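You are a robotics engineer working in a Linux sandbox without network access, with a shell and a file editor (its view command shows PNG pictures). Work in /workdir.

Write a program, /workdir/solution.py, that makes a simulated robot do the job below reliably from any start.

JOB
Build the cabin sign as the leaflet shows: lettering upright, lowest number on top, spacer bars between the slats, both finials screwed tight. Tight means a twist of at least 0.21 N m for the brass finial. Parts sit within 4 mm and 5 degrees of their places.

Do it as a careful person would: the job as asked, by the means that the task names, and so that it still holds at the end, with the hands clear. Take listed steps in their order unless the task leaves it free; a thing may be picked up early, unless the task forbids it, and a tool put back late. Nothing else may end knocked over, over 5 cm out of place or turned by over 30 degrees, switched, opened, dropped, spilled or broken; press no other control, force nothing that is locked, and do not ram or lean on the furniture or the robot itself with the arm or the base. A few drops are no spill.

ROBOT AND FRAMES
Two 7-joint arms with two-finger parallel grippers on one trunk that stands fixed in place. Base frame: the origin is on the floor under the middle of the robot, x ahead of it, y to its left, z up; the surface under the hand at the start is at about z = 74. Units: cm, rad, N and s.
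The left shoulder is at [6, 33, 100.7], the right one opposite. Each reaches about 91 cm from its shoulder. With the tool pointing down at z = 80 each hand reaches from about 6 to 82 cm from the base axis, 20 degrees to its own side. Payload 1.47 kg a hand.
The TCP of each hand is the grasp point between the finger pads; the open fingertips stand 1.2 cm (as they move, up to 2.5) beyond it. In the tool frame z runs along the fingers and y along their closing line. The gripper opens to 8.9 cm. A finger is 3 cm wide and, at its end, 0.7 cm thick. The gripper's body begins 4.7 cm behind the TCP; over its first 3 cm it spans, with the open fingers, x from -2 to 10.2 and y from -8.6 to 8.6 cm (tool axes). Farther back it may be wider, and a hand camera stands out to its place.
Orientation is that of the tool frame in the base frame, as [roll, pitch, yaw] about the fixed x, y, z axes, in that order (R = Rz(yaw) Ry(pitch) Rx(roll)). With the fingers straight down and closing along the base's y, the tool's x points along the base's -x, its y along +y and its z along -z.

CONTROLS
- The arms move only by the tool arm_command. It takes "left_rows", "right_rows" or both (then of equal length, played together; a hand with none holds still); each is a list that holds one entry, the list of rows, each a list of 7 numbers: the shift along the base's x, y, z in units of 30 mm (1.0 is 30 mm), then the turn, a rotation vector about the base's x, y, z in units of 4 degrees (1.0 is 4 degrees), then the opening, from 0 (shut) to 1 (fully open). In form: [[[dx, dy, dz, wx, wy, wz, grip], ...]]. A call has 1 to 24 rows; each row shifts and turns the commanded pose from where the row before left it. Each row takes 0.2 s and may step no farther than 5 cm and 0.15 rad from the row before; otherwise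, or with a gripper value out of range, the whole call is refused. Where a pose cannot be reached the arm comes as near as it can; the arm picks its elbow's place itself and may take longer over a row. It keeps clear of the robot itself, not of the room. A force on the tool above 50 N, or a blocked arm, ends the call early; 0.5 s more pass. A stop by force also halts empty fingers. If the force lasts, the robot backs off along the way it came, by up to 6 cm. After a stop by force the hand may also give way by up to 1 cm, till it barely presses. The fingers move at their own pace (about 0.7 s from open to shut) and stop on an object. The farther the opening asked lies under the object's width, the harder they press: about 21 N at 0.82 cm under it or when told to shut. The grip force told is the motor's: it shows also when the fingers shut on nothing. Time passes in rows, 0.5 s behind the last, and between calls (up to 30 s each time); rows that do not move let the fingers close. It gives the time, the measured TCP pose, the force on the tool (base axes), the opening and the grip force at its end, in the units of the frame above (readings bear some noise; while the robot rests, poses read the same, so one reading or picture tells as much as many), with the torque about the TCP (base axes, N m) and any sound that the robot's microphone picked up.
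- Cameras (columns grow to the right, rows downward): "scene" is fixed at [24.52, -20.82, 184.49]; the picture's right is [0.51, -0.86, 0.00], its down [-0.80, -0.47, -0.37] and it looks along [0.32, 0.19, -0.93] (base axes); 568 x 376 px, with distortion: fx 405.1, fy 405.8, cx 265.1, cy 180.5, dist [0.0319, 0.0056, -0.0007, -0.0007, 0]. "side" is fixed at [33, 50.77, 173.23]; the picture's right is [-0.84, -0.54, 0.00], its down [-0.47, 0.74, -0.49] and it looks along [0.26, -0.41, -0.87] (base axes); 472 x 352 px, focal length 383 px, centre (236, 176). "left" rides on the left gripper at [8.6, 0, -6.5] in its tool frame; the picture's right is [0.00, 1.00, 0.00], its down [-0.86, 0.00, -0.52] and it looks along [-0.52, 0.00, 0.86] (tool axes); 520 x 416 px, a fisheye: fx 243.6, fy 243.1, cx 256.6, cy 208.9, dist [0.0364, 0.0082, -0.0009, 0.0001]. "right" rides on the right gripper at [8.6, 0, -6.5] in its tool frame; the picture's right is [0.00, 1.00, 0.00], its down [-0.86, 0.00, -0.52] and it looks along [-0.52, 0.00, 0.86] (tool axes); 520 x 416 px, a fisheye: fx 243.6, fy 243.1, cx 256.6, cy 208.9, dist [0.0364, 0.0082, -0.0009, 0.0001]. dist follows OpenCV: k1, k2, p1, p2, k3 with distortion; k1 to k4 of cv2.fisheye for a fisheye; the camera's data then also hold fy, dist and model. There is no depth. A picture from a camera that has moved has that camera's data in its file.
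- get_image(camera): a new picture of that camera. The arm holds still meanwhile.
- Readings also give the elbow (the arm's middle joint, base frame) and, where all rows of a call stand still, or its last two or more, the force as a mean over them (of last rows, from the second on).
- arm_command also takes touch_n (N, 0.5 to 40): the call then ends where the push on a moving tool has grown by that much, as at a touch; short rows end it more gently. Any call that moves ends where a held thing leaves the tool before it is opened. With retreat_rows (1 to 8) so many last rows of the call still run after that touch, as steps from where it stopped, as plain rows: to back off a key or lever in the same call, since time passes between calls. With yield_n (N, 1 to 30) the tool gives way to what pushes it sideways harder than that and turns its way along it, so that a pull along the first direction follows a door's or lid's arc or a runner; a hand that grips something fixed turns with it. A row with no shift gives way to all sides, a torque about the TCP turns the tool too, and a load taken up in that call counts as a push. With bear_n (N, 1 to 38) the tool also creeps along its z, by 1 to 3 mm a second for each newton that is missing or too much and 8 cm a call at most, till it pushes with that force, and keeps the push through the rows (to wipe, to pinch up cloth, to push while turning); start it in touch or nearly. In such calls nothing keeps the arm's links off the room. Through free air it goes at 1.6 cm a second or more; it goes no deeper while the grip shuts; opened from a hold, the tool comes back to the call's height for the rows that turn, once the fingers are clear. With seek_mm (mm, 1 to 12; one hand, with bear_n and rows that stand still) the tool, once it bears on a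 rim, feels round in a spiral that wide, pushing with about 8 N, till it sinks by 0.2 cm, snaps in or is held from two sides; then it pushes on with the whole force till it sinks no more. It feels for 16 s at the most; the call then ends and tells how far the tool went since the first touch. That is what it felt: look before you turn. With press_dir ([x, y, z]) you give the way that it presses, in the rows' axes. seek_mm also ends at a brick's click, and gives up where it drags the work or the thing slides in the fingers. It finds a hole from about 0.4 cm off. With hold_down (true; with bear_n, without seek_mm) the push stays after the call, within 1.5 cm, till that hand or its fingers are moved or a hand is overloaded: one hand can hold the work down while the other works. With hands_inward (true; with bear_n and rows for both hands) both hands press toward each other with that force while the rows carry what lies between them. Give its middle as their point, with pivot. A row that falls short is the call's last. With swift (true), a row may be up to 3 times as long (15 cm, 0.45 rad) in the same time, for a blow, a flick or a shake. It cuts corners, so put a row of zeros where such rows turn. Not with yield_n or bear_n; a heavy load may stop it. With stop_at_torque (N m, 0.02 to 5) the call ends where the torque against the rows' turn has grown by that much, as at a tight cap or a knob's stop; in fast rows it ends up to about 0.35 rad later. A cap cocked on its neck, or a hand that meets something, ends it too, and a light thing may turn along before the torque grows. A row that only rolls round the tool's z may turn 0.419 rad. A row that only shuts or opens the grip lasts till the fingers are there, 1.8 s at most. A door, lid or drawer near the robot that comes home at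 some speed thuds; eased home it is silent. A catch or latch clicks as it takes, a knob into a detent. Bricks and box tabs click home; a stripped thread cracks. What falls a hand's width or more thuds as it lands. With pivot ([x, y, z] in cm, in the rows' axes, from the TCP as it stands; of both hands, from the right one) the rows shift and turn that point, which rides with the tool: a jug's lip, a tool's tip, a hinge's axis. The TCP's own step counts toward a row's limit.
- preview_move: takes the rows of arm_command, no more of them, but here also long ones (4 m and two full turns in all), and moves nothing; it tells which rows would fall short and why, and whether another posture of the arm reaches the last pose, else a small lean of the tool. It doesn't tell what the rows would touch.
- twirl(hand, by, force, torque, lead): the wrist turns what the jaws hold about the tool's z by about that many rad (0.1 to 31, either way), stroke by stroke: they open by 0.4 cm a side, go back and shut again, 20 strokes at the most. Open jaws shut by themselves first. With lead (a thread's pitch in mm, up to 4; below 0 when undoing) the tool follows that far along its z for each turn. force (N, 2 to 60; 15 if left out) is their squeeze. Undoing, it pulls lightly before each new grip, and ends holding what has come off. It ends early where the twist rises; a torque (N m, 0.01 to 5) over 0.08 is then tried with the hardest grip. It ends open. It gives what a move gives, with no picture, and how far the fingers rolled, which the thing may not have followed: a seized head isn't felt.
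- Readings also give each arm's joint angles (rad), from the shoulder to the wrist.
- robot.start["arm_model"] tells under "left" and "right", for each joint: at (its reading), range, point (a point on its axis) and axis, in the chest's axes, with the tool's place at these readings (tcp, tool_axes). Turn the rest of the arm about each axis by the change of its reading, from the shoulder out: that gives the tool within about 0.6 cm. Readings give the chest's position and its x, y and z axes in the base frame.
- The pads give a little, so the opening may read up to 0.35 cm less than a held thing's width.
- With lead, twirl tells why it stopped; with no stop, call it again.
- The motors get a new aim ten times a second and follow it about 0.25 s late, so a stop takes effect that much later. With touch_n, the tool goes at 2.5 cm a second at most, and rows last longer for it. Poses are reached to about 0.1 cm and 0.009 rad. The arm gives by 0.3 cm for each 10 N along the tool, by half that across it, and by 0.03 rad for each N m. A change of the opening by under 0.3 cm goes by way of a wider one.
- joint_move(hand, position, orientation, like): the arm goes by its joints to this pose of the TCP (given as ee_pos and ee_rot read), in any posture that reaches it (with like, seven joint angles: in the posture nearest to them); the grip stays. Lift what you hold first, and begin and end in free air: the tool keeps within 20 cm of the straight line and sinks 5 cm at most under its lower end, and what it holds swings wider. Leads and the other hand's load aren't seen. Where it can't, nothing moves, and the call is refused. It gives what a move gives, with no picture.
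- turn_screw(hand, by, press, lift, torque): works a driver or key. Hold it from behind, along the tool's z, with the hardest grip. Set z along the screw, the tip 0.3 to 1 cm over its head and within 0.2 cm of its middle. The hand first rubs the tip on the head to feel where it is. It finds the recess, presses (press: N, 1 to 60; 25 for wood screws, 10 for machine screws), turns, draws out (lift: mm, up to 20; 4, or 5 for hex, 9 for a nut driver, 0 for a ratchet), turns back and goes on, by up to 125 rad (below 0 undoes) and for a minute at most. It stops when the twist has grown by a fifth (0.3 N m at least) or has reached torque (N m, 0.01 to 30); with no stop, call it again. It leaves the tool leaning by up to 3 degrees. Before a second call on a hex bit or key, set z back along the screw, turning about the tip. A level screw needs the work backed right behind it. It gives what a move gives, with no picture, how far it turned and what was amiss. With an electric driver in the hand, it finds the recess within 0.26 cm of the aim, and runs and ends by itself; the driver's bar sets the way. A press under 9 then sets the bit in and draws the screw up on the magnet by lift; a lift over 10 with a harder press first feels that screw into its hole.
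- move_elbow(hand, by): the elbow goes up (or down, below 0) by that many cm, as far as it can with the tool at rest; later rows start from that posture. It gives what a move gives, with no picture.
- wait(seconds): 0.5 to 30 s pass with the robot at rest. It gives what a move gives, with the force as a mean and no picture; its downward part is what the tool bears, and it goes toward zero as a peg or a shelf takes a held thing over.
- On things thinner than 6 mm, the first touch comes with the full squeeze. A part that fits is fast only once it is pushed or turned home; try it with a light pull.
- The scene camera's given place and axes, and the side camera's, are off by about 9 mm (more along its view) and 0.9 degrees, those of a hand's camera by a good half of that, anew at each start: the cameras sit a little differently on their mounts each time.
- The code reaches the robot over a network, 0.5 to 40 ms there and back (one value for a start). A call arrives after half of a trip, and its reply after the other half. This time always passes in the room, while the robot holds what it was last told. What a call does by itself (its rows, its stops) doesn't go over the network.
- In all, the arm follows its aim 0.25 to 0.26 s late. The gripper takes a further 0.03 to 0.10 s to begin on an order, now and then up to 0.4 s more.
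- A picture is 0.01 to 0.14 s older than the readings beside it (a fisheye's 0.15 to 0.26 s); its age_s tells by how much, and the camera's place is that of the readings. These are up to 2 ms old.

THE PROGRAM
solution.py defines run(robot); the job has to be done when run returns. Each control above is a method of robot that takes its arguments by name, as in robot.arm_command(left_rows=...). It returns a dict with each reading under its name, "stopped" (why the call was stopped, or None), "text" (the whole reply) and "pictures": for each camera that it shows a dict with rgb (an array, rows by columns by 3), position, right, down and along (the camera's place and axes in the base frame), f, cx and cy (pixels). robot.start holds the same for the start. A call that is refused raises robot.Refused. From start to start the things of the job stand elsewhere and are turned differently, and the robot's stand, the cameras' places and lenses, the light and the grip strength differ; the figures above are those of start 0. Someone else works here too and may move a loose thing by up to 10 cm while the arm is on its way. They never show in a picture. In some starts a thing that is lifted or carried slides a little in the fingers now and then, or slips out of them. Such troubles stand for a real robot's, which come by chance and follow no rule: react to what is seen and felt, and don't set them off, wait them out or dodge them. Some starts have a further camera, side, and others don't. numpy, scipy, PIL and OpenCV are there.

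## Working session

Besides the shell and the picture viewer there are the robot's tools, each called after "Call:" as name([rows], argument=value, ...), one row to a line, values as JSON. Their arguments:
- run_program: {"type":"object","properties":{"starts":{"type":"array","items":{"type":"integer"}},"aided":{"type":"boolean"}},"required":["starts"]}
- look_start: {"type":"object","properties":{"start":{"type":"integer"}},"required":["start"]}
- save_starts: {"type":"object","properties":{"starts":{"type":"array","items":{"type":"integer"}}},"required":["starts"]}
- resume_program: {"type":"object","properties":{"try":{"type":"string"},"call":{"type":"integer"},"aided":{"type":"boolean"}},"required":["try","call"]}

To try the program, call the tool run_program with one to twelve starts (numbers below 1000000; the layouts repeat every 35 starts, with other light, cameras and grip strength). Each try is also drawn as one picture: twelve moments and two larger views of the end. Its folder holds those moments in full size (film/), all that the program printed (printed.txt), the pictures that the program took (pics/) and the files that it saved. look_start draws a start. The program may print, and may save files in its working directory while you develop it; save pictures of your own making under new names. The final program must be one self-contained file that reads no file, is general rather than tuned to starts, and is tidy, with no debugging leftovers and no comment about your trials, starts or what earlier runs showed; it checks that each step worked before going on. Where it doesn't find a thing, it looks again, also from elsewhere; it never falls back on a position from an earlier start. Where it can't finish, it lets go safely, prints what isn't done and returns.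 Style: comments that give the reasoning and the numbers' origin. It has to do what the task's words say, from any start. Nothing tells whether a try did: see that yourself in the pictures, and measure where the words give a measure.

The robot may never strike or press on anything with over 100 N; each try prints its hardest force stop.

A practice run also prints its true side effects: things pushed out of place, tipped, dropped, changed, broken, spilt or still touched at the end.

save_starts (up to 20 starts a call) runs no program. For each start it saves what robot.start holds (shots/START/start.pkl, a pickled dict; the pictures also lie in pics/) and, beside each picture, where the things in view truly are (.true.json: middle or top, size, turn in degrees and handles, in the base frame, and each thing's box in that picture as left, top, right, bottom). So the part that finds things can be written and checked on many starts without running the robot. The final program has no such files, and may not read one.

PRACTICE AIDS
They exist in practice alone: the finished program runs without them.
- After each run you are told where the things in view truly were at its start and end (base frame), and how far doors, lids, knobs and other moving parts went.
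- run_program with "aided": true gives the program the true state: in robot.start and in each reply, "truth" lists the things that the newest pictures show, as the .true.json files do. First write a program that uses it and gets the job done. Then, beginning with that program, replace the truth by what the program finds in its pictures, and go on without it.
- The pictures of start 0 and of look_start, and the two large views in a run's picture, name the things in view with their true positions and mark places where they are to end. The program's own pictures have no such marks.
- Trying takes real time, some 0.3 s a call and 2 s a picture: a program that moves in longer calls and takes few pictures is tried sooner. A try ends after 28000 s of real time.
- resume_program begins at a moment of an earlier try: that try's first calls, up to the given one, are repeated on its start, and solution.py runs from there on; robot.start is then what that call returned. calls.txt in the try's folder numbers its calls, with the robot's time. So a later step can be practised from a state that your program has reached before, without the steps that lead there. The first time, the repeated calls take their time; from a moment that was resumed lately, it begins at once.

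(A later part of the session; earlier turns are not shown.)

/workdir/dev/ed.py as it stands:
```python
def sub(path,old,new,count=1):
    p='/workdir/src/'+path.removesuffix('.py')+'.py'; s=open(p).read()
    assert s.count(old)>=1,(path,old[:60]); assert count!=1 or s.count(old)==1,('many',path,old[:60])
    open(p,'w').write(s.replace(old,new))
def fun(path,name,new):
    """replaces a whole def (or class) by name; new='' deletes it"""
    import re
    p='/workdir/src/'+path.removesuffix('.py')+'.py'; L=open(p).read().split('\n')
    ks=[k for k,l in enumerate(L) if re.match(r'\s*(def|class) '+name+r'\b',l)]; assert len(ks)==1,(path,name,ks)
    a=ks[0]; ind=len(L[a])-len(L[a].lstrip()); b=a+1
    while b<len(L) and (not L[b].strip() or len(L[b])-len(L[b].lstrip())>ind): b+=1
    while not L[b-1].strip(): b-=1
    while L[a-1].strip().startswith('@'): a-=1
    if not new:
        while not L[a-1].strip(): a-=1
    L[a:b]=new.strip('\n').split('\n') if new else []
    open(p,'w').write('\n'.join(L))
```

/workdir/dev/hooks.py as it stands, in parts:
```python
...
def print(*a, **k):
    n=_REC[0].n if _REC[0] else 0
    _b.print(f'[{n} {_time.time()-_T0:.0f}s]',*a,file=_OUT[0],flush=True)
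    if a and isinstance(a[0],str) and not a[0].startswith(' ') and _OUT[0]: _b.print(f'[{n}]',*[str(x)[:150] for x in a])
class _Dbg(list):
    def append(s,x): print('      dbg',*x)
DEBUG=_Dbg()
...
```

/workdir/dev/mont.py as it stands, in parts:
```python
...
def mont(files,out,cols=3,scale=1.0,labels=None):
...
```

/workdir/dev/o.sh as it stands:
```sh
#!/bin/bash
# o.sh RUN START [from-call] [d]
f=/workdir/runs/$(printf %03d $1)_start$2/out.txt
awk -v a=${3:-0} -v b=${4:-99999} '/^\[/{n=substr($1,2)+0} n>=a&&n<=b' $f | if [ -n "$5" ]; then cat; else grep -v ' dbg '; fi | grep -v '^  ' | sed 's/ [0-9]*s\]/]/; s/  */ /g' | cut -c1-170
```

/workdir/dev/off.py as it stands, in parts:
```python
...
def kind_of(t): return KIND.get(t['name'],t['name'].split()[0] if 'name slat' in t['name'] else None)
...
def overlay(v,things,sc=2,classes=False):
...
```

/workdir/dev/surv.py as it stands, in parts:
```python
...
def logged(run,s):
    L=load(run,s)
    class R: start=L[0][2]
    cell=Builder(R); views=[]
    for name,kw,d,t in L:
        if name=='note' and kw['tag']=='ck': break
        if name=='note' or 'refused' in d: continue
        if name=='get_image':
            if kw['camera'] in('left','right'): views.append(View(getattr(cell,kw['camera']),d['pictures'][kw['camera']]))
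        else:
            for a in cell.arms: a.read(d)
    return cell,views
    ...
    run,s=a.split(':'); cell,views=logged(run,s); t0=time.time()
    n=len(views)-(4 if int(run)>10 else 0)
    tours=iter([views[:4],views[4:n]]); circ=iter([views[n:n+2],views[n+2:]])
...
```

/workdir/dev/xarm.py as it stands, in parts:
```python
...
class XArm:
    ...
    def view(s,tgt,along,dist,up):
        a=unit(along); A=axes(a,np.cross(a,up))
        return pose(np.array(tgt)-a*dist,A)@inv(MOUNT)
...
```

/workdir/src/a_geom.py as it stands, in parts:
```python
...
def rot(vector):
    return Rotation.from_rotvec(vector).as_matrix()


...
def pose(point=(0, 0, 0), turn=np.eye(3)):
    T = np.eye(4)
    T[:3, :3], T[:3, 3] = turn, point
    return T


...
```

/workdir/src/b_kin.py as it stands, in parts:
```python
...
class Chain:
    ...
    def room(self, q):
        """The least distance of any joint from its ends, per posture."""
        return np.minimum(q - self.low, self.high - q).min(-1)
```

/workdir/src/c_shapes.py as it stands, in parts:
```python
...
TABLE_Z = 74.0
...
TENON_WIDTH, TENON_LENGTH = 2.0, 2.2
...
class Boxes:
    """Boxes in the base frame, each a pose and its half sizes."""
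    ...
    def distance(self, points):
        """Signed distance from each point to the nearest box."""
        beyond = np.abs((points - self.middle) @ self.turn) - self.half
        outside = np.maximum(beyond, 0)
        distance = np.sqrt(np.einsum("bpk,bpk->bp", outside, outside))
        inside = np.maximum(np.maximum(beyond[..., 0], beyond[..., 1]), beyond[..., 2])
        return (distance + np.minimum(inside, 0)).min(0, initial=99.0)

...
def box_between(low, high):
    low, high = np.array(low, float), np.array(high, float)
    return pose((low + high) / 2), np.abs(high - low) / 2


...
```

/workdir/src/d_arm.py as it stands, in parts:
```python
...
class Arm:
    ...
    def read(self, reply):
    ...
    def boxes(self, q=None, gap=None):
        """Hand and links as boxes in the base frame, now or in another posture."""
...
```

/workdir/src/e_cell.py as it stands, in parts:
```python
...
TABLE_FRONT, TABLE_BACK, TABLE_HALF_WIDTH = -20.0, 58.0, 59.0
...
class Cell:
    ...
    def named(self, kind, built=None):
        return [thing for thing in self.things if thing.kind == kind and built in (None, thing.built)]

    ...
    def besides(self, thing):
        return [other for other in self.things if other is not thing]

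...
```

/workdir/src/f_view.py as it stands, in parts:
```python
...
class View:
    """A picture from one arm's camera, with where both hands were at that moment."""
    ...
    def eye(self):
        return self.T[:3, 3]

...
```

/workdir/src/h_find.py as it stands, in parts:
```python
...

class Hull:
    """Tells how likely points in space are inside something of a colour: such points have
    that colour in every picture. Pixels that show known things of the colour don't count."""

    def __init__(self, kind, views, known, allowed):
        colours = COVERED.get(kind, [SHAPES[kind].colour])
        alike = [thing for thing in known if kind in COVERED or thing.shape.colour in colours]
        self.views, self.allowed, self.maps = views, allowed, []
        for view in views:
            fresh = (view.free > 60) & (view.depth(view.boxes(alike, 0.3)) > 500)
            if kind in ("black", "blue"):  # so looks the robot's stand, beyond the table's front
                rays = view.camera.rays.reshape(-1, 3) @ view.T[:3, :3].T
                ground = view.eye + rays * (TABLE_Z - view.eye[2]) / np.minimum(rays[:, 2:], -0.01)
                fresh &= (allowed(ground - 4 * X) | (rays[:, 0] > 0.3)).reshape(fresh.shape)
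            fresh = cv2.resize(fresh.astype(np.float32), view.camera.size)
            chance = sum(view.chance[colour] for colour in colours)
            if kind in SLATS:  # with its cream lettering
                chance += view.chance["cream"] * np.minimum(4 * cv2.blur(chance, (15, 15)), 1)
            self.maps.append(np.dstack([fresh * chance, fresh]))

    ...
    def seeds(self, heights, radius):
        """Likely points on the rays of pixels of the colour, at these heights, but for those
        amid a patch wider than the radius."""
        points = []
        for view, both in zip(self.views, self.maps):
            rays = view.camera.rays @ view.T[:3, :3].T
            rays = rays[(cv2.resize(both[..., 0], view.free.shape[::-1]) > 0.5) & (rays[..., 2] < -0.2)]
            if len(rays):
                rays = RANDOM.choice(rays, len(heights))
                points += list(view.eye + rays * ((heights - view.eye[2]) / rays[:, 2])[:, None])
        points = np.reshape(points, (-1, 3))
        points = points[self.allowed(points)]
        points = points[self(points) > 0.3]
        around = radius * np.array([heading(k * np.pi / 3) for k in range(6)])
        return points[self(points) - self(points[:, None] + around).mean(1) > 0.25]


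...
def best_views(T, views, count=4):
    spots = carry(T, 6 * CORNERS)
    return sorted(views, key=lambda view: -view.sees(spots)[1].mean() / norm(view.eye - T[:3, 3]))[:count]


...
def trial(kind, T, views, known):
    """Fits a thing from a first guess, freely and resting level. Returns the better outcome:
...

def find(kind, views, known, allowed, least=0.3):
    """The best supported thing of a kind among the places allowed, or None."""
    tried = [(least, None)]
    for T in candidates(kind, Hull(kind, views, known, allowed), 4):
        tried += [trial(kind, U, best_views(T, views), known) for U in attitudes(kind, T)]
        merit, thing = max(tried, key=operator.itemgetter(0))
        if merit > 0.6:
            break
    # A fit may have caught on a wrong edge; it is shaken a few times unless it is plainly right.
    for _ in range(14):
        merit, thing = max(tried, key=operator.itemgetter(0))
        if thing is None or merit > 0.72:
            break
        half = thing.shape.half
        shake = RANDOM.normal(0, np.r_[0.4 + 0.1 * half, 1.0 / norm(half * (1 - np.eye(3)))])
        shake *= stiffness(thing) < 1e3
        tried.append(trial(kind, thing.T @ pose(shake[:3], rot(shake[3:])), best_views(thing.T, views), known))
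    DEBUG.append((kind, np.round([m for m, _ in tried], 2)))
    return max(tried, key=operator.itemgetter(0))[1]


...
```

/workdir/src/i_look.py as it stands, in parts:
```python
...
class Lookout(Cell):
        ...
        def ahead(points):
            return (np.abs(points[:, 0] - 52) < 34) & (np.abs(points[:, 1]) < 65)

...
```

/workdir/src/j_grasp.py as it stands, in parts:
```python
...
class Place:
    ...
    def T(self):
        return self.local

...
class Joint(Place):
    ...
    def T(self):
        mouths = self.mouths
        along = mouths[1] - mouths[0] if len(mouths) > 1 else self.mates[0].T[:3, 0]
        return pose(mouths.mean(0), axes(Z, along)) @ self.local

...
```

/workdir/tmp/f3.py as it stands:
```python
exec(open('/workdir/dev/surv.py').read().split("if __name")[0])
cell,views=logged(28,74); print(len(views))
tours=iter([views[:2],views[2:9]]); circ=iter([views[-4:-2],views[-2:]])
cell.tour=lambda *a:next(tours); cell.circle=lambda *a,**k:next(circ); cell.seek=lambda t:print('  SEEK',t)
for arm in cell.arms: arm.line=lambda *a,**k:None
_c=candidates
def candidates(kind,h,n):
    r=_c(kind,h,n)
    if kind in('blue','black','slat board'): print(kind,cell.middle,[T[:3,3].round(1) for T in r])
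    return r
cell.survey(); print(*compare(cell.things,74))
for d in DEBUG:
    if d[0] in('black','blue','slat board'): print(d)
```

```bash
cd /workdir && export OMP_NUM_THREADS=1 && sed -i "s/if kind in('blue','black','slat board'): print(kind,cell.middle,\[T\[:3,3\].round(1) for T in r\])/if kind in('post','rail'): print(kind,[np.r_[T[:3,3].round(1),T[:3,0].round(1)] for T in r])/; s/if d\[0\] in('black','blue','slat board'): print(d)/if d[0] in('post','rail','groove'): print(d)/" tmp/f3.py && cat >> tmp/f3.py <<'EOF'
mont([overlay(v,cell.things,0.8) for v in (views[2],views[6],views[7],views[8])]+[overlay(v,[],0.8,True) for v in (views[2],views[6],views[7],views[8])],'/workdir/tmp/a.png',4,1,['']*8)
p=cell.named('post')[0]
for U in (p.T,p.T@pose(1.9*Z),p.T@pose(-1.9*Z),p.T@pose(1.9*Z,rot(np.pi*X)),p.T@pose(-1.9*Z,rot(np.pi*X))):
    m,t=trial('post',U,best_views(U,views[:9]),cell.besides(p)); print(round(m,2),t.T[:3,3],t.T[:3,2])
EOF
python tmp/f3.py | sed 's/array//g' | cut -c1-260
```

```text
27
rail [([42. , 28.6, 76.5,  1. , -0. , -0. ]), ([40.7, 27.5, 79.1, -1. , -0. , -0. ]), ([42.6, 28. , 78.9,  1. ,  0. , -0.3]), ([50.5, 27.5, 78. , -1. ,  0.2, -0.2])]
post [([ 63.4, -24.5,  75.8,  -0.2,   1. ,   0. ]), ([ 62.3, -22.3,  78.2,   0.2,  -0.9,  -0.3]), ([ 62.4, -24.3,  78.3,   0.1,  -1. ,   0.3]), ([ 60.6, -15.9,  80.1,   0.3,  -0.9,  -0.4])]
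post [([63.7, 18. , 82.7,  0.5, -0.6, -0.6]), ([65.7, 18.5, 78.7,  0.1, -1. , -0.2]), ([63.8, 22.5, 82.5,  0.5,  0.4, -0.7]), ([64.1, 20.3, 81.7,  0.2,  0.9, -0.4])]
post [([ 62.8, -22.9,  76.2,  -0.2,   1. ,   0.1]), ([ 62.2, -22.7,  78.6,  -0.3,   0.9,   0.3]), ([ 61.9, -24.4,  78.3,  -0. ,   1. ,  -0.2]), ([ 61. , -16.2,  78.5,   0.2,  -0.9,  -0.3])]
  SEEK post
post[ 30.71 -11.92  -0.5 ]L post[-0.29  1.88  0.  ]L
('rail', ([0.3 , 0.73, 0.73, 0.73, 0.17]))
('post', ([ 0.3 ,  0.33,  0.39,  0.22, -0.45,  0.28,  0.41,  0.03, -0.16,  0.21,  0.28,  0.16,  0.12,  0.31,  0.16,  0.39, -0.32, -0.66, -0.56,  0.04, -0.03,  0.12, -0.37,  0.15,  0.09,  0.41,  0.36,
        0.34,  0.39,  0.39,  0.38,  0.38,  0.39,  0.41,  0.39,  0.41,  0.04,  0.28,  0.39]))
('post', ([ 0.3 ,  0.13,  0.06, -0.03, -0.19, -0.1 , -0.07,  0.27,  0.22,  0.21,  0.22,  0.13,  0.08, -0.2 , -0.39, -0.75, -0.85, -0.11, -0.48,  0.04,  0.14,  0.18,  0.12,  0.22,  0.08]))
('post', ([ 0.39,  0.23,  0.11,  0.27,  0.11,  0.26, -0.46,  0.17, -0.14, -0.25,  0.14, -0.8 ,  0.21,  0.18,  0.39,  0.2 , -0.68,  0.29,  0.41,  0.18,  0.14, -0.25, -0.39,  0.13,  0.13,  0.39,  0.4 ,
        0.39,  0.39,  0.39,  0.39,  0.39,  0.24,  0.36,  0.28,  0.39,  0.39,  0.39,  0.36]))
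('groove', ([ 0.03, -0.02,  0.  ,  0.  ]), ([0.34, 2.06, 0.  , 0.  ]), 'tenon', np.float64(0.54))
('groove', ([ 0.  ,  0.  , -0.04, -0.04]), ([0.  , 0.  , 0.84, 2.9 ]), 'tenon', np.float64(0.56))
('groove', ([ 0.,  0.,  0., -0.]), ([0.  , 0.  , 0.  , 0.01]), 'tenon', np.float64(0.0))
0.41 [ 63.03 -24.83  75.7 ] [-0.14  0.99 -0.  ]
0.27 [ 62.73 -23.12  75.7 ] [-0.16  0.99 -0.  ]
0.41 [ 63.34 -26.8   75.7 ] [-0.16  0.99 -0.  ]
0.26 [ 62.72 -23.    75.7 ] [ 0.16 -0.99  0.  ]
0.65 [ 63.35 -26.8   75.7 ] [ 0.16 -0.99  0.  ]
```

View /workdir/tmp/a.png

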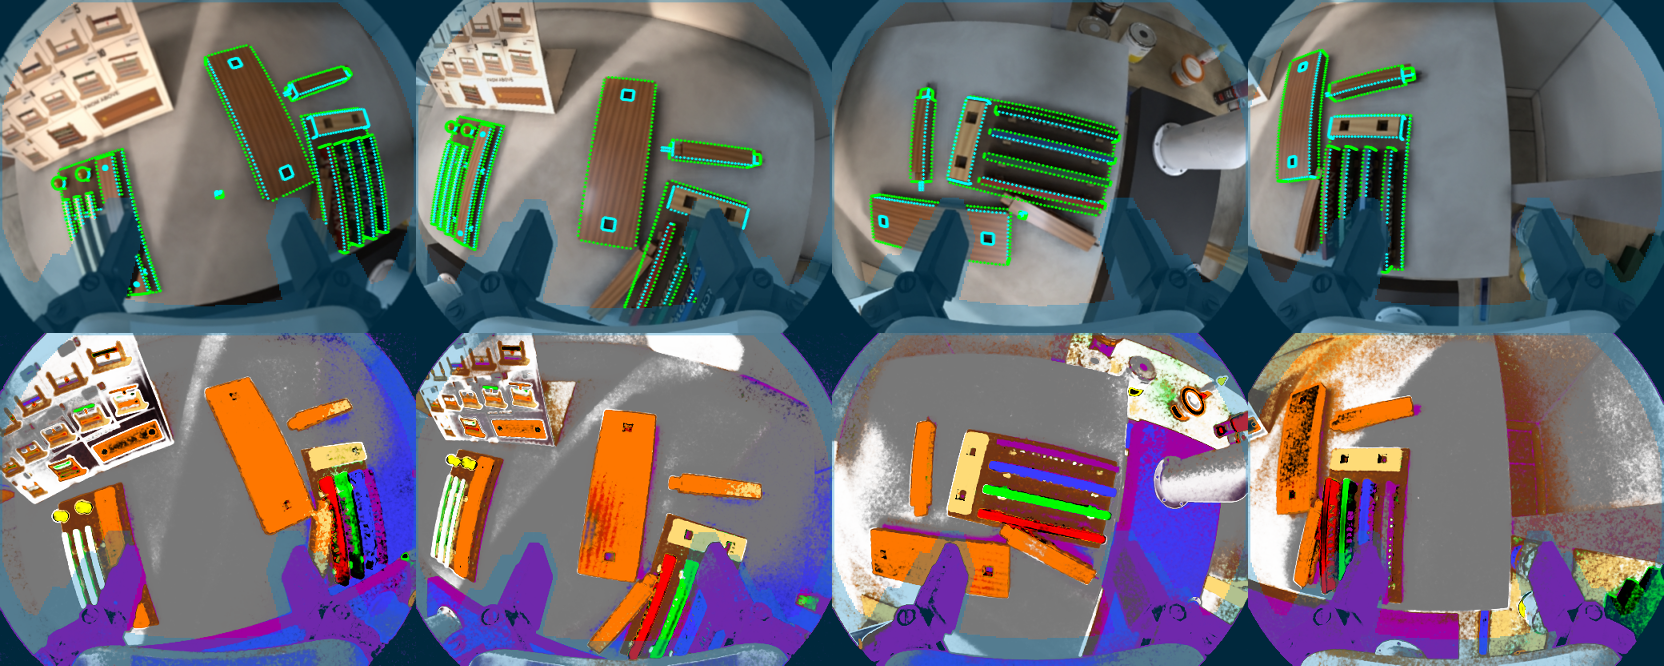

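```bash
cd /workdir && cat src/f_view.py | sed -n 1,160p; grep -n "on_bench\|ahead" src/*.py
```

```text
# --------------------------------------------------------------------------------------
# The hand cameras and their pictures.
# --------------------------------------------------------------------------------------
MOUNT = pose((8.6, 0, -6.5), rot(-31.15 * DEG * Y) @ rot(90 * DEG * Z))  # as documented
# A pixel's warmth (R - B), hue (R - 2G + B) and brightness, on a logarithmic scale and less
# those of the grey table, hardly depend on the light or the camera. Each material is a mixture
# of normal distributions fitted to its pixels: share, means, deviations, correlations.
TONES = np.array([[1, 0, -1], [1, -2, 1], [1 / 3, 1 / 3, 1 / 3]], np.float32)
MATERIALS = [
    ("table", 0.03, (-0.038, -0.007, -0.192), (0.082, 0.016, 0.279), (0.56, -0.89, -0.51)),
    ("table", 0.05, (0.034, 0.003, -0.492), (0.032, 0.016, 0.212), (0.11, -0.54, 0.01)),
    ("table", 0.93, (-0.004, -0.001, -0.005), (0.018, 0.011, 0.089), (0.07, -0.11, -0.04)),
    ("wood", 0.15, (0.465, 0.027, -0.788), (0.194, 0.034, 0.341), (-0.33, -0.62, -0.06)),
    ("wood", 0.64, (0.660, -0.011, -0.399), (0.098, 0.038, 0.133), (-0.88, -0.56, 0.46)),
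    ("wood", 0.22, (0.371, 0.057, -0.155), (0.121, 0.019, 0.193), (-0.42, -0.78, 0.28)),
    ("board", 0.23, (0.273, 0.010, -0.999), (0.146, 0.036, 0.513), (-0.01, -0.82, -0.12)),
    ("board", 0.77, (0.349, 0.005, -0.694), (0.055, 0.023, 0.209), (-0.40, 0.06, -0.11)),
    ("pine", 1.00, (0.511, -0.093, -0.274), (0.090, 0.037, 0.300), (-0.75, -0.23, -0.12)),
    ("cream", 0.15, (0.204, -0.064, -0.304), (0.066, 0.034, 0.187), (-0.60, -0.58, 0.55)),
    ("cream", 0.85, (0.109, -0.036, 0.199), (0.060, 0.029, 0.110), (-0.71, 0.02, -0.15)),
    ("brass", 1.00, (1.142, -0.608, -0.798), (0.230, 0.132, 0.386), (-0.90, -0.82, 0.57)),
    ("red", 0.10, (0.896, 0.527, -1.599), (0.190, 0.192, 0.354), (0.77, 0.21, -0.10)),
    ("red", 0.90, (0.997, 0.759, -0.737), (0.257, 0.235, 0.216), (0.92, -0.82, -0.69)),
    ("green", 0.57, (0.054, -0.500, -0.973), (0.148, 0.212, 0.319), (0.63, -0.19, 0.51)),
    ("green", 0.43, (-0.218, -0.793, -0.792), (0.063, 0.114, 0.105), (0.86, 0.23, 0.44)),
    ("blue", 0.34, (-0.370, 0.112, -0.756), (0.166, 0.057, 0.430), (-0.42, 0.20, -0.32)),
    ("blue", 0.66, (-0.830, 0.065, -0.706), (0.145, 0.057, 0.236), (0.83, 0.32, 0.56)),
    ("black", 0.32, (0.052, 0.016, -1.463), (0.109, 0.056, 0.217), (-0.51, 0.53, -0.52)),
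    ("black", 0.68, (0.035, -0.013, -1.151), (0.043, 0.029, 0.216), (-0.12, -0.06, 0.38)),
]


def blur(image, pixels):
    return cv2.GaussianBlur(image, (0, 0), pixels)


def sample(image, uv):
    """The image's values at an array of pixel positions, 0 outside it."""
    flat = np.asarray(uv, np.float32).reshape(-1, 2)
    rows = np.resize(flat, (len(flat) // 512 + 1, 512, 2))  # remap takes no very long rows
    values = cv2.remap(image, rows, None, cv2.INTER_LINEAR)
    return values.reshape(-1, *image.shape[2:])[:len(flat)].reshape(uv.shape[:-1] + image.shape[2:])


class Camera:
    """A fisheye lens, and how far the camera really sits from its given place."""
    COARSE = 2  # pixels from one ray to the next, for maps that need no detail

    def __init__(self, picture):
        self.size = picture["rgb"].shape[1::-1]
        self.focal = np.array([picture["f"], picture["fy"]])
        self.centre = np.array([picture["cx"], picture["cy"]]) - 0.5  # pixel centres are whole
        self.dist = picture["dist"]
        self.fix = np.eye(4)  # the error of its mount, in its own frame
        self.offset = np.eye(4)  # the error of its arm's footing, along and about the base's axes
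        grid = np.dstack(np.meshgrid(*(np.arange(0.5, n, self.COARSE) for n in self.size)))
        plane, angles = (grid - self.centre) / self.focal, np.linspace(0, 1.5, 300)
        angle = np.interp(norm(plane), self.bent(angles), angles)
        self.rays = np.dstack([unit(plane) * np.sin(angle)[..., None], np.cos(angle)])
        # Beyond 60 degrees from its axis the lens shows black.
        self.lit = (angle < 1.04) & (grid > 2).all(2) & (grid < np.subtract(self.size, 3)).all(2)

    def move(self, step):
        self.fix, self.offset = self.fix @ small_move(step[:6]), self.offset @ small_move(step[6:])

    def placed(self, given):
        return pose(given[:3, 3] + self.offset[:3, 3], self.offset[:3, :3] @ given[:3, :3])

    def bent(self, angle):
        k, square = self.dist, angle * angle
        return angle * (1 + square * (k[0] + square * (k[1] + square * (k[2] + square * k[3]))))

    def pixels(self, points):
        radius = np.sqrt(points[..., 0] ** 2 + points[..., 1] ** 2) + 1e-9
        scale = self.bent(np.minimum(np.arctan2(radius, points[..., 2]), 1.5)) / radius
        return points[..., :2] * scale[..., None] * self.focal + self.centre


class View:
    """A picture from one arm's camera, with where both hands were at that moment."""

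    def __init__(self, arm, picture):
        self.camera = arm.camera
        turn = np.column_stack([picture["right"], picture["down"], picture["along"]])
        self.given = pose(picture["position"], rot(rotvec(turn)))
        self.nudge = np.eye(4)  # what is left of the camera's errors at this place
        arm.locate(self.given)
        self.tools = {hand: hand.tool for hand in (arm, arm.other)}
        self.image = blur(picture["rgb"].astype(np.float32), 0.6)
        # How far each ray gets before it meets the robot. The first nine boxes of a hand are
        # all that its own camera sees of it.
        parts = [(T, half + 0.25) for T, half in arm.boxes()[:9] + arm.other.boxes()]
        depth = np.where(self.camera.lit, self.depth(Boxes(parts)), 0)
        self.free = ndimage.minimum_filter(depth, 3).astype(np.float32)
        self.brightness = np.log(self.image.mean(2) + 12)
        self.chance = self.materials()

    @property
    def T(self):
        return self.camera.placed(self.given) @ self.camera.fix @ self.nudge

    def move(self, step):
        self.nudge = self.nudge @ small_move(step)

    @property
    def eye(self):
        return self.T[:3, 3]

    def depth(self, boxes):
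        rays = self.camera.rays
        return boxes.meet(self.eye, rays.reshape(-1, 3) @ self.T[:3, :3].T).reshape(rays.shape[:2])

    def tones(self):
        """Warmth, hue and brightness of each pixel against those of the table near it."""
        tones = np.log(self.image + 12) @ TONES.T  # 12 grey levels drown the grain in the dark
        rays = self.camera.rays @ self.T[:3, :3].T
        spot = self.eye + rays * (TABLE_Z - self.eye[2]) / np.minimum(rays[..., 2:], -0.01)
        few = cv2.resize(tones, self.free.shape[::-1])
        grey = (norm(few[..., :2]) < 0.24) & (few[..., 2] > np.log(50)) & (self.free > 200)
        table = grey & (np.abs(spot[..., 0] - 62) < 30) & (np.abs(spot[..., 1]) < 56)
        chosen = next(mask for mask in (table, grey, self.camera.lit) if mask.sum() > 500)
        usual = np.median(few[chosen], 0)
        off = few - usual
        # Paper, floor and deep shadows would mislead; daylight shifts the warmth, not the hue.
        plain = table & (np.abs(off) < [0.13, 0.03, 0.7]).all(2)
        sums = cv2.resize(np.dstack([off * plain[..., None], plain]), None, fx=1 / 4, fy=1 / 4,
                          interpolation=cv2.INTER_AREA)
        sums = blur(sums, 4)
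        return tones - usual - cv2.resize(sums[..., :3] / (sums[..., 3:] + 0.01), self.camera.size)

    def materials(self):
        """For each material, a map of the chance that a pixel shows it."""
        tones = self.tones()
        density = collections.defaultdict(float)
        for name, share, mean, deviation, (a, b, c) in MATERIALS:
            root = np.diag(deviation) @ np.linalg.cholesky([[1, a, b], [a, 1, c], [b, c, 1]])
            off = cv2.transform(tones, np.linalg.solve(root, np.c_[np.eye(3), np.negative(mean)]))
            square = np.minimum(np.einsum("ijk,ijk->ij", off, off), 60)
            density[name] += np.float32(share / np.linalg.det(root)) * np.exp(-square / 2)
        total = sum(density.values()) + 0.5  # the remainder: none of these
        steel = np.clip((0.55 - tones[..., 0]) / 0.45, 0, 1)  # it only has to be told from wood
        return {"steel": steel, **{name: value / total for name, value in density.items()}}

    def project(self, points):
        return self.camera.pixels(carry(inv(self.T), points))

    def sees(self, points):
        """Where points are in the picture, and which are in it and not behind the robot."""
        uv = self.project(points)
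        return uv, sample(self.free, uv / Camera.COARSE) > norm(points - self.eye)

    def place_of(self, thing):
        return self.tools[thing.holder] @ thing.local if thing.holder else thing.local

    def boxes(self, things, grown=0.0):
        return Boxes([(T, half + grown) for thing in things
                      for T, half in thing.boxes(self.place_of(thing))])
src/b_kin.py:66:    def turn_ahead(self, q):
src/i_look.py:9:# A camera sees 46 cm ahead and 60 cm to either side from there; three headings for each camera
src/i_look.py:97:    def on_bench(self, points):
src/i_look.py:106:        def ahead(points):
src/i_look.py:113:                found.append(find(kind, views, found, ahead, least=-1))
src/i_look.py:132:            thing = find(kind, views, self.things, self.on_bench)
src/i_look.py:152:        found = find(thing.kind, views, self.besides(thing), self.on_bench, least)
src/i_look.py:184:                found = find("post", views, self.besides(post), self.on_bench, 0.45)
src/k_hands.py:44:            if place.screwed:  # upright, and with nearly a whole turn of the wrist ahead
src/k_hands.py:45:                good &= arm.chain.turn_ahead(postures[:, 0]) > 5.35
src/m_sign.py:186:        def roll_to(ahead, **options):
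src/m_sign.py:188:            return arm.roll(arm.chain.turn_ahead(arm.q) - ahead, 0.3, pivot=foot.tolist(), **options)
src/m_sign.py:198:        start = arm.chain.turn_ahead(arm.q)
```

```bash
cd /workdir && export OMP_NUM_THREADS=1 && cat > tmp/e9.py <<'EOF'
import sys; sys.path.insert(0,'/workdir/dev')
from ed import *
sub('h_find','''class Hull:
''','''class Region:
    """Where a thing is sought: between two corners, but not in the furniture, and not in pixels
    that show one of the decoys. Both are lists of boxes."""

    def __init__(self, low, high, furniture=(), decoys=()):
        self.low, self.high = low, high
        self.furniture, self.decoys = Boxes(furniture), Boxes(decoys)

    def holds(self, points):
        # The furniture's boxes have a margin, and a part on the table may have rolled into it.
        margin = np.where(points[:, 2] < TABLE_Z + 2, 2.5, 0.5)
        return (((points[:, :2] > self.low) & (points[:, :2] < self.high)).all(1)
                & (self.furniture.distance(points) > -margin))

    def misleads(self, view):
        depth = view.depth(self.decoys)
        return (depth < 500) & (view.eye[2] + depth * (view.camera.rays @ view.T[2, :3]) > TABLE_Z)


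class Hull:
''')
sub('h_find','def __init__(self, kind, views, known, allowed):','def __init__(self, kind, views, known, region):')
sub('h_find','self.views, self.allowed, self.maps = views, allowed, []','self.views, self.region, self.maps = views, region, []')
s=open('/workdir/src/h_find.py').read()
a=s.index('            if kind in ("black", "blue"):'); b=s.index('            fresh = cv2.resize(fresh.astype')
open('/workdir/src/h_find.py','w').write(s[:a]+s[b:])
sub('h_find','cv2.resize(fresh.astype(np.float32), view.camera.size)','cv2.resize(np.float32(fresh & ~region.misleads(view)), view.camera.size)')
sub('h_find','points[self.allowed(points)]','points[self.region.holds(points)]')
sub('h_find','''def find(kind, views, known, allowed, least=0.3):
    """The best supported thing of a kind among the places allowed, or None."""''','''def find(kind, views, known, region, least=0.3):
    """The best supported thing of a kind in a region, or None."""''')
sub('h_find','Hull(kind, views, known, allowed)','Hull(kind, views, known, region)')
sub('h_find','''    for _ in range(14):
        merit''','''    for k in range(14):
        merit''')
sub('h_find','''        tried.append(trial(kind, thing.T @ pose(shake[:3], rot(shake[3:])), best_views(thing.T, views), known))
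''','''        if kind == "post" and k % 5 == 0:  # end for end, with its wood in the same place
            shake = np.r_[-TENON_LENGTH * Z, np.pi * X]
        T = thing.T @ pose(shake[:3], rot(shake[3:]))
        tried.append(trial(kind, T, best_views(thing.T, views), known))
''')
fun('i_look','on_bench','''    def bench(self, kind):
        """Where a part may lie. The leaflet has pictures of all of them, and the robot's stand,
        which shows beyond the table's front, looks black or blue."""
        T, half = self.room[-1]
        decoys = [(T @ pose((3.5, 0, 9)), half)]  # far enough up and back to spare what lies there
        if kind in ("black", "blue"):
            decoys.append(box_between((-60, -90, 0), (self.front + 2, 90, TABLE_Z + 0.1)))
        return Region(self.middle[:2] + (TABLE_FRONT - 4, -TABLE_HALF_WIDTH - 5),
                      self.middle[:2] + (TABLE_BACK - 8, TABLE_HALF_WIDTH + 5), self.room, decoys)
''')
sub('i_look','''        def ahead(points):
            return (np.abs(points[:, 0] - 52) < 34) & (np.abs(points[:, 1]) < 65)

''','')
sub('i_look','find(kind, views, found, ahead, least=-1)','find(kind, views, found, Region((18, -65), (86, 65)), least=-1)')
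sub('i_look','find(kind, views, self.things, self.on_bench)','find(kind, views, self.things, self.bench(kind))')
sub('i_look','self.besides(thing), self.on_bench, least)','self.besides(thing), self.bench(thing.kind), least)')
sub('i_look','self.besides(post), self.on_bench, 0.45)','self.besides(post), self.bench("post"), 0.45)')
EOF
python tmp/e9.py; python tmp/f3.py | sed 's/array//g' | cut -c1-260; cat > tmp/patch.py <<'EOF'
s=open('/workdir/dev/surv.py').read()
s=s.replace("views.append(View(getattr(cell,kw['camera']),d['pictures'][kw['camera']]))","views.append(View(getattr(cell,kw['camera']),d['pictures'][kw['camera']])); views[-1].side=kw['camera']")
a=s.index("    n=len(views)-"); b=s.index("    cell.tour=")
s=s[:a]+"""    k=2+sum(v.side=='right' for v in views[2:4]); n=k
    while n<len(views) and views[n].side=='left': n+=1
    while n<len(views) and views[n].side=='right' and views[n].given[2,2]<-0.97 and abs(views[n].given[2,3]-114)<1: n+=1
    tours=iter([views[:k],views[k:n]]); circ=iter([views[-4:-2],views[-2:]])
"""+s[b:]
open('/workdir/dev/surv.py','w').write(s)
EOF
python tmp/patch.py; L=$(ls runs | grep '^02[678]' | sed 's/^0//; s/_start/:/'); (python dev/surv.py $(echo "$L" | sed -n '1~2p') > tmp/s0.txt 2>&1 & python dev/surv.py $(echo "$L" | sed -n '2~2p') > tmp/s1.txt 2>&1; wait); cat tmp/s0.txt tmp/s1.txt
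```

```text
27
rail [([41.1, 28.3, 76.5, -1. ,  0. , -0. ]), ([42.4, 28.3, 77.7,  1. ,  0. , -0.2]), ([40.4, 27.8, 79.3,  1. , -0. ,  0.1]), ([43.5, 27.9, 80.6,  0.9, -0. , -0.4])]
post [([ 63.3, -24.4,  76.1,   0.2,  -1. ,  -0. ]), ([ 61.6, -19.2,  78.9,   0.2,  -0.9,  -0.4]), ([ 62. , -24.3,  78.2,  -0. ,   1. ,  -0.3]), ([ 61.3, -19.4,  79.2,   0.1,  -1. ,   0.1])]
post [([62.8, 20.9, 81.4,  0.3,  0.7, -0.6]), ([ 34.1, -13. ,  76.3,  -0.9,   0.3,  -0. ]), ([63.9, 19.9, 78.3, -0.1,  1. ,  0.1]), ([62.3, 19.8, 84.8,  0.3, -0.1, -0.9])]
post [([63.1, 21. , 80.9,  0.2,  0.8, -0.6]), ([ 34. , -12.8,  76.3,   0.9,  -0.4,   0.1]), ([63.5, 18.3, 79.7, -0.1, -1. ,  0.2]), ([62.8, 21. , 81. , -0.2,  0.9,  0.5])]
(post leans; tilt 92)
('rail', ([ 0.3 ,  0.7 ,  0.7 ,  0.7 , -0.04,  0.51,  0.5 ,  0.74]))
('post', ([ 0.3 ,  0.39,  0.3 ,  0.39,  0.29,  0.04,  0.17, -0.13, -0.44, -0.8 , -0.85, -0.08, -0.14, -0.06,  0.38, -0.22, -0.77,  0.28, -0.69, -0.09, -0.63, -0.12, -0.6 , -0.18, -0.67,  0.66,  0.66,
        0.35,  0.4 ,  0.24,  0.38,  0.28,  0.66,  0.28,  0.66,  0.38,  0.46,  0.66,  0.66]))
('post', ([ 0.3 ,  0.06, -0.03,  0.19, -0.18,  0.24, -0.29,  0.31,  0.41,  0.19,  0.26,  0.35,  0.42, -0.16,  0.01, -0.17, -0.04, -0.17,  0.01,  0.01,  0.03,  0.02,  0.03,  0.02, -0.46,  0.25, -0.21,
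        0.35,  0.15,  0.35,  0.25, -0.09, -0.87,  0.23,  0.33,  0.25, -0.01,  0.3 ,  0.33]))
('post', ([ 0.36, -0.1 , -0.25,  0.2 , -0.44,  0.27, -0.5 ,  0.41,  0.32,  0.41,  0.31,  0.25,  0.1 ,  0.17,  0.21,  0.08,  0.06,  0.22,  0.05,  0.22,  0.25, -0.05,  0.12,  0.01,  0.  ,  0.23,  0.2 ,
       -0.52,  0.13,  0.23,  0.23,  0.31, -1.36,  0.33,  0.22,  0.23, -0.14,  0.23, -0.5 ]))
('groove', ([-0.01, -0.02,  0.  ,  0.23]), ([2.5 , 0.74, 0.  , 0.13]), 'tenon', np.float64(0.71))
('groove', ([-0.03, -0.06,  0.  ,  0.  ]), ([2.66, 0.71, 0.  , 0.  ]), 'tenon', np.float64(0.8))
('groove', ([ 0.23, -0.01, -0.08,  0.  ]), ([0.13, 3.05, 1.23, 0.  ]), 'tenon', np.float64(0.83))
0.65 [ 63.34 -26.81  75.7 ] [ 0.16 -0.99  0.  ]
0.65 [ 63.34 -26.82  75.7 ] [ 0.16 -0.99  0.  ]
0.29 [ 63.02 -24.87  75.7 ] [ 0.16 -0.99  0.  ]
0.42 [ 63.33 -26.81  75.7 ] [-0.16  0.99 -0.  ]
0.39 [ 63.01 -24.84  75.7 ] [-0.14  0.99 -0.  ]
26:118 18 (post leans; tilt 90) post[ 0.19  0.02 -0.4 ]L
26:54 16 (black leans; tilt 5)
26:62 17
26:75 19
26:78 19
26:80 20
27:103 20 (black leans; tilt 4) (post leans; tilt 89) (spacer leans; tilt 90)
27:113 18
27:39 23 (post leans; tilt 92)
27:46 18
27:49 19
27:53 14 (post leans; tilt 90)
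28:55 14 post[-0.03 -0.37 -0.4 ]L (spacer leans; tilt 7)
28:57 19
28:60 27 spacer[ 0.01 -3.51  0.  ]LS (rail leans; tilt 22)
28:64 15 post[ 0.05 -0.2  -0.4 ]L
28:67 16 (post leans; tilt 88)
28:74 32 (post leans; tilt 92)
26:52 17 (post leans; tilt 88) (post leans; tilt 88)
26:58 15 post[ 0.1  -0.32 -0.4 ]L
26:68 20 black[-0.13 -0.14 -0.16] (post leans; tilt 89) (spacer leans; tilt 90)
26:77 19 (black leans; tilt 0) finial[-0.06  0.25  0.  ]LS post[ 0.1  -0.21 -0.4 ]L
26:79 16
  SEEK post
26:86 17 post[ 0.38 -2.76  3.4 ] (post leans; tilt 90) rail[-0.02  0.06 -0.49]LS
27:110 17
27:37 19
27:41 24 (rail leans; tilt 3)
27:47 17 (post leans; tilt 90)
27:50 16 post[ 0.07 -0.18 -0.4 ]L (rail leans; tilt 4)
27:93 19 (post leans; tilt 90)
28:56 21 (post leans; tilt 93)
28:59 16 post[-0.04 -0.16 -0.25]
28:63 17 post[-0.06 -0.26 -0.4 ]L
  SEEK slat 14
28:66 18 black[  5.49  36.5  -76.63]
28:69 19 (black leans; tilt 96)
28:76 17 (rail leans; tilt 3)
```

```bash
cd /workdir && export OMP_NUM_THREADS=1 && for a in "26 86" "28 66" "28 60"; do echo "== $a"; dev/o.sh $a 0 75 | head -8; done; cat > tmp/f3.py <<'EOF'
src=open('/workdir/dev/surv.py').read()
exec(src.split("if __name")[0])
kinds=sys.argv[2:]; sys.argv=sys.argv[:2]
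_c=candidates
def candidates(kind,h,n):
    r=_c(kind,h,n)
    if kind in kinds: print(kind,[np.r_[T[:3,3].round(1),T[:3,0].round(1)] for T in r])
    return r
exec("if __name"+src.split("if __name")[1])
for d in DEBUG:
    if d[0] in kinds: print(d)
print([(t['name'],t['centre'],t['tilt']) for t in TT(int(s)%35) if kind_of(t) in kinds],k,n,len(views))
c=[t['centre'] for t in TT(int(s)%35) if kind_of(t)==kinds[0]][0]
V=best_views(pose(c),views[:n])
mont([overlay(v,cell.things,0.8) for v in V]+[overlay(v,[],0.8,True) for v in V],'/workdir/tmp/a.png',4,1,['']*8)
EOF
python tmp/f3.py 28:66 black | sed 's/array//g' | cut -c1-260
```

```text
== 26 86
[44] review post [55.54 7.91 0. ] False lost post
[74] review post [ 52.56 -40.62 75.7 ] True lost
== 28 66
[47] == checkpoint post
[63] off [0.02 0.02 2.19] turn [-0.3 -0.26 -0.33] hold [-0.92 0.03 1.18] mouths [60.33 9.11]
[67] off [-0.03 -0.04 0.63] turn [0.41 0.03 0.31] hold [-0.93 0.02 1.22] mouths [60.33 9.11]
[68] at 0.3 [ 0.1 -0.04 0.33]
[69] entered [ 0.05 -0. -0.62] [ 0. 0.5 -0.9] [-0.01 0.01 -0.01]
[72] off [ 0.07 0.02 -0.7 ] turn [ 0.04 0.46 -0.29] hold [-0.91 0.02 1.25] mouths [60.36 9.15]
[74] seat [ 0.5 -0.7 -0.4] [ 0.03 0.03 -0.01] [0.02 0.02 0.07]
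== 28 60
[47] review post [50.87 -7.1 0. ] False lost post
black [([ 46.6, -40.1,  77.5,   1. ,  -0.1,  -0. ]), ([ 40.7, -38.8,  78.9,   0.9,  -0. ,   0.3]), ([ 48. , -37.7,  79.7,   0.9,  -0.4,  -0.2]), ([ 50.3, -38.3,  85.6,  -0.5,   0.3,   0.8])]
28:66 17
('black', ([ 0.3 ,  0.39,  0.06,  0.13,  0.13, -0.19, -0.2 , -0.41, -0.13,  0.09,  0.08, -0.07,  0.1 ,  0.11, -0.09,  0.05,  0.01,  0.35,  0.37,  0.66,  0.26,  0.19,  0.13,  0.11,  0.66,  0.66,  0.21,
        0.37,  0.37,  0.66,  0.06]))
[('black name slat', [44.8, -39.5, 76.6], 0)] 2 9 13
```

View /workdir/tmp/a.png

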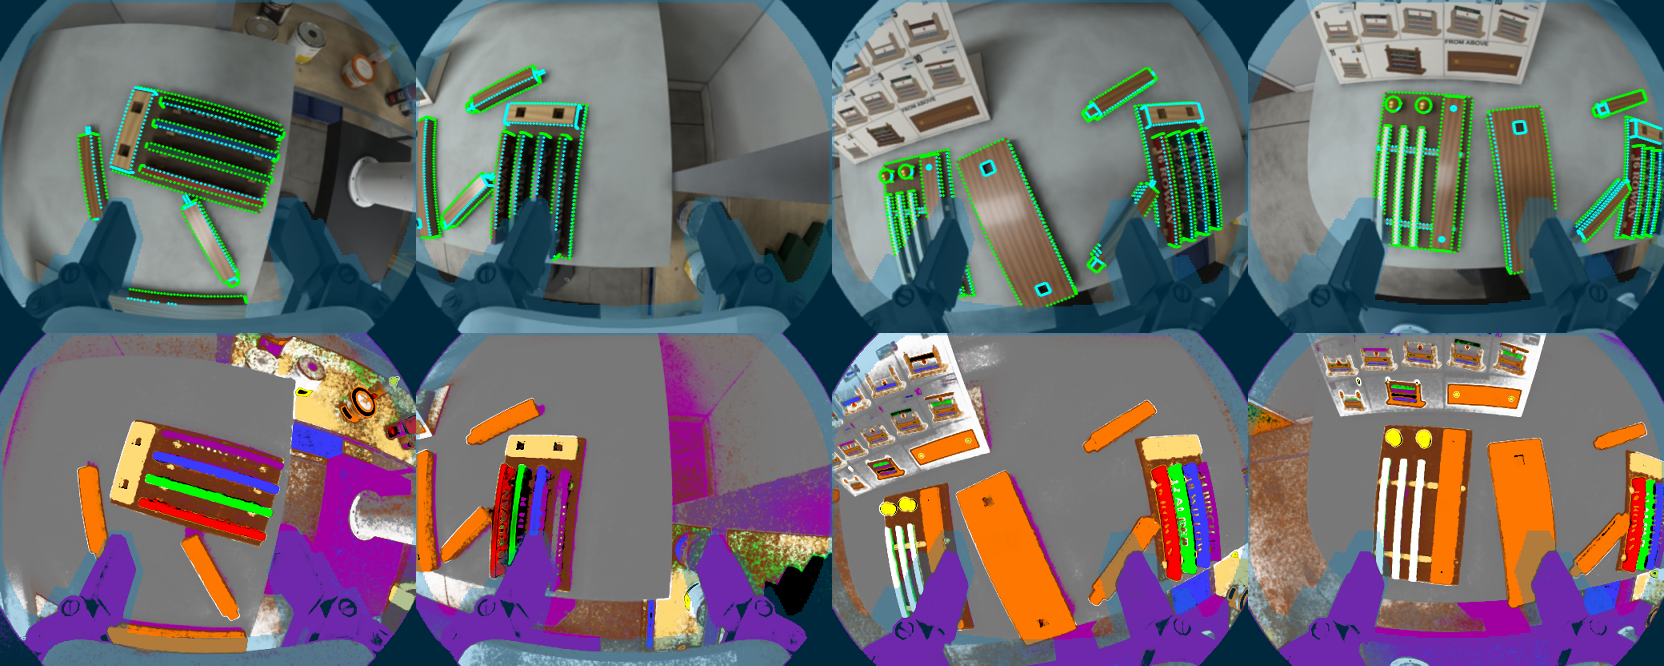

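```bash
cd /workdir && for a in "55 92 112" "59 203 222" "60 218 238" "64 177 197" "67 197 217" "76 178 198"; do echo "== $a"; dev/o.sh 28 $a d | grep -v "dbg track\|dbg ->" | cut -c1-150 | grep "groove\|built\|seat\|not seen"; done; dev/o.sh 28 66 474 500 d | grep -v "dbg ->" | head -20
```

```text
== 55 92 112
[93] dbg groove [ 0. 0. -0.06 -0.04] [0. 0. 0.06 1.17] tenon 0.12
[99] dbg groove [ 0.41 0. -0.06 -0.04] [0.36 0. 0.06 1.17] tenon 0.12
[99] built False [-0.1 -0.07 0. ] [-0.06 -0.04 -0.4 ]
[99] the post is not seen to sit in its place
[110] dbg groove [ 0.58 0. -0.01 -0.06] [0.47 0. 0.61 0.56] tenon 0.25
[110] built True [-0.06 -0.06 0. ] [-0.1 -0.06 0.48]
== 59 203 222
[203] dbg groove [ 1.04 -0.04 -0.08 0. ] [0.44 0.76 0.06 0. ] tenon 0.07
[209] dbg groove [ 0.84 -0.04 -0.08 0. ] [0.78 0.76 0.06 0. ] tenon 0.1
[209] built False [ 0.05 -0.12 0. ] [-0.14 0.09 -0.49]
[209] the post is not seen to sit in its place
[220] dbg groove [ 0.75 0. -0.04 -0.02] [0.41 0. 0.64 0.22] tenon 0.12
== 60 218 238
[221] dbg groove [ 0.61 0. -0.04 -0.05] [0.11 0. 0.05 0.62] tenon 0.0
[225] dbg groove [ 0.61 0. -0.04 -0.05] [0.49 0. 0.05 0.62] tenon 0.12
[225] built False [0.12 0.03 0. ] [-0.03 0.2 -0.1 ]
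[225] the post is not seen to sit in its place
[236] dbg groove [ 0.7 0. -0.05 -0.04] [0.61 0. 0.67 0.75] tenon 0.21
[236] built True [0. 0.02 0. ] [-0. -0.02 0.05]
== 64 177 197
[178] dbg groove [0.81 0. 0. 0. ] [0.72 0. 0. 0. ] tenon 0.0
[184] dbg groove [0.73 0. 0. 0. ] [1.14 0. 0. 0. ] tenon 0.12
[184] built False [ 0.06 -0.02 -0. ] [-0.12 -0.01 -0.12]
[184] the post is not seen to sit in its place
[196] dbg groove [ 0.75 -0.04 -0.04 0. ] [0.56 0.6 0.69 0. ] tenon 0.26
[196] built True [0.02 0.04 0. ] [ 0.01 -0.17 0.14]
== 67 197 217
[198] dbg groove [ 1.23 -0.08 -0.09 0. ] [0.27 0.53 0.06 0. ] tenon 0.0
[204] dbg groove [ 0.88 -0.08 -0.09 0. ] [0.67 0.53 0.06 0. ] tenon 0.05
[204] built False [-0.06 0.01 0. ] [-0.02 -0.03 -0.3 ]
[204] the post is not seen to sit in its place
[215] dbg groove [ 0.71 0. -0.04 -0.03] [0.47 0. 0.63 0.21] tenon 0.23
[215] built True [-0.01 0.01 0. ] [-0.1 -0.09 -0.05]
== 76 178 198
[179] dbg groove [ 0.76 0. -0.04 -0.04] [0.08 0. 0.05 0.65] tenon 0.06
[185] dbg groove [ 0.58 0. -0.04 -0.04] [0.47 0. 0.05 0.65] tenon 0.05
[185] built False [-0.01 -0.01 0. ] [0.05 0.01 0.02]
[185] the post is not seen to sit in its place
[197] dbg groove [ 0.66 0. -0.03 -0.04] [0.62 0. 0.68 0.75] tenon 0.17
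[197] built True [ 0.04 -0.03 0. ] [-0.04 0.02 0.25]
[474] plumb None [0. 0.04 0.51] [0.03 0.07 1. ] [ 0.1 0. -0.4]
[475] twirl None 15.708 None [0.01 0.21 0.93]
[476] twirl None 15.708 None [-0.04 0.16 0.72]
[477] twirl the twist at the wrist rose to the torque asked for 1.518 None [-0.21 0.24 0.65]
[479] the finial is tightened to 0.33 N m
[482] dbg track finial [36.08 0.57 0.43]
[482] built False [ 0.12 -0.55 0.15] [0. 0.79 0. ]
[482] the finial is not seen to sit in its place
[496] dbg track plinth [99. 0.53 0.59]
[496] dbg track finial [35.99 0.5 0.41]
[496] dbg track post [33.89 0.38 0.5 ]
[496] dbg track post [32.19 0.44 0.5 ]
[496] review finial [34.91 4.5 99.84] False lost
[496] == checkpoint finial
```

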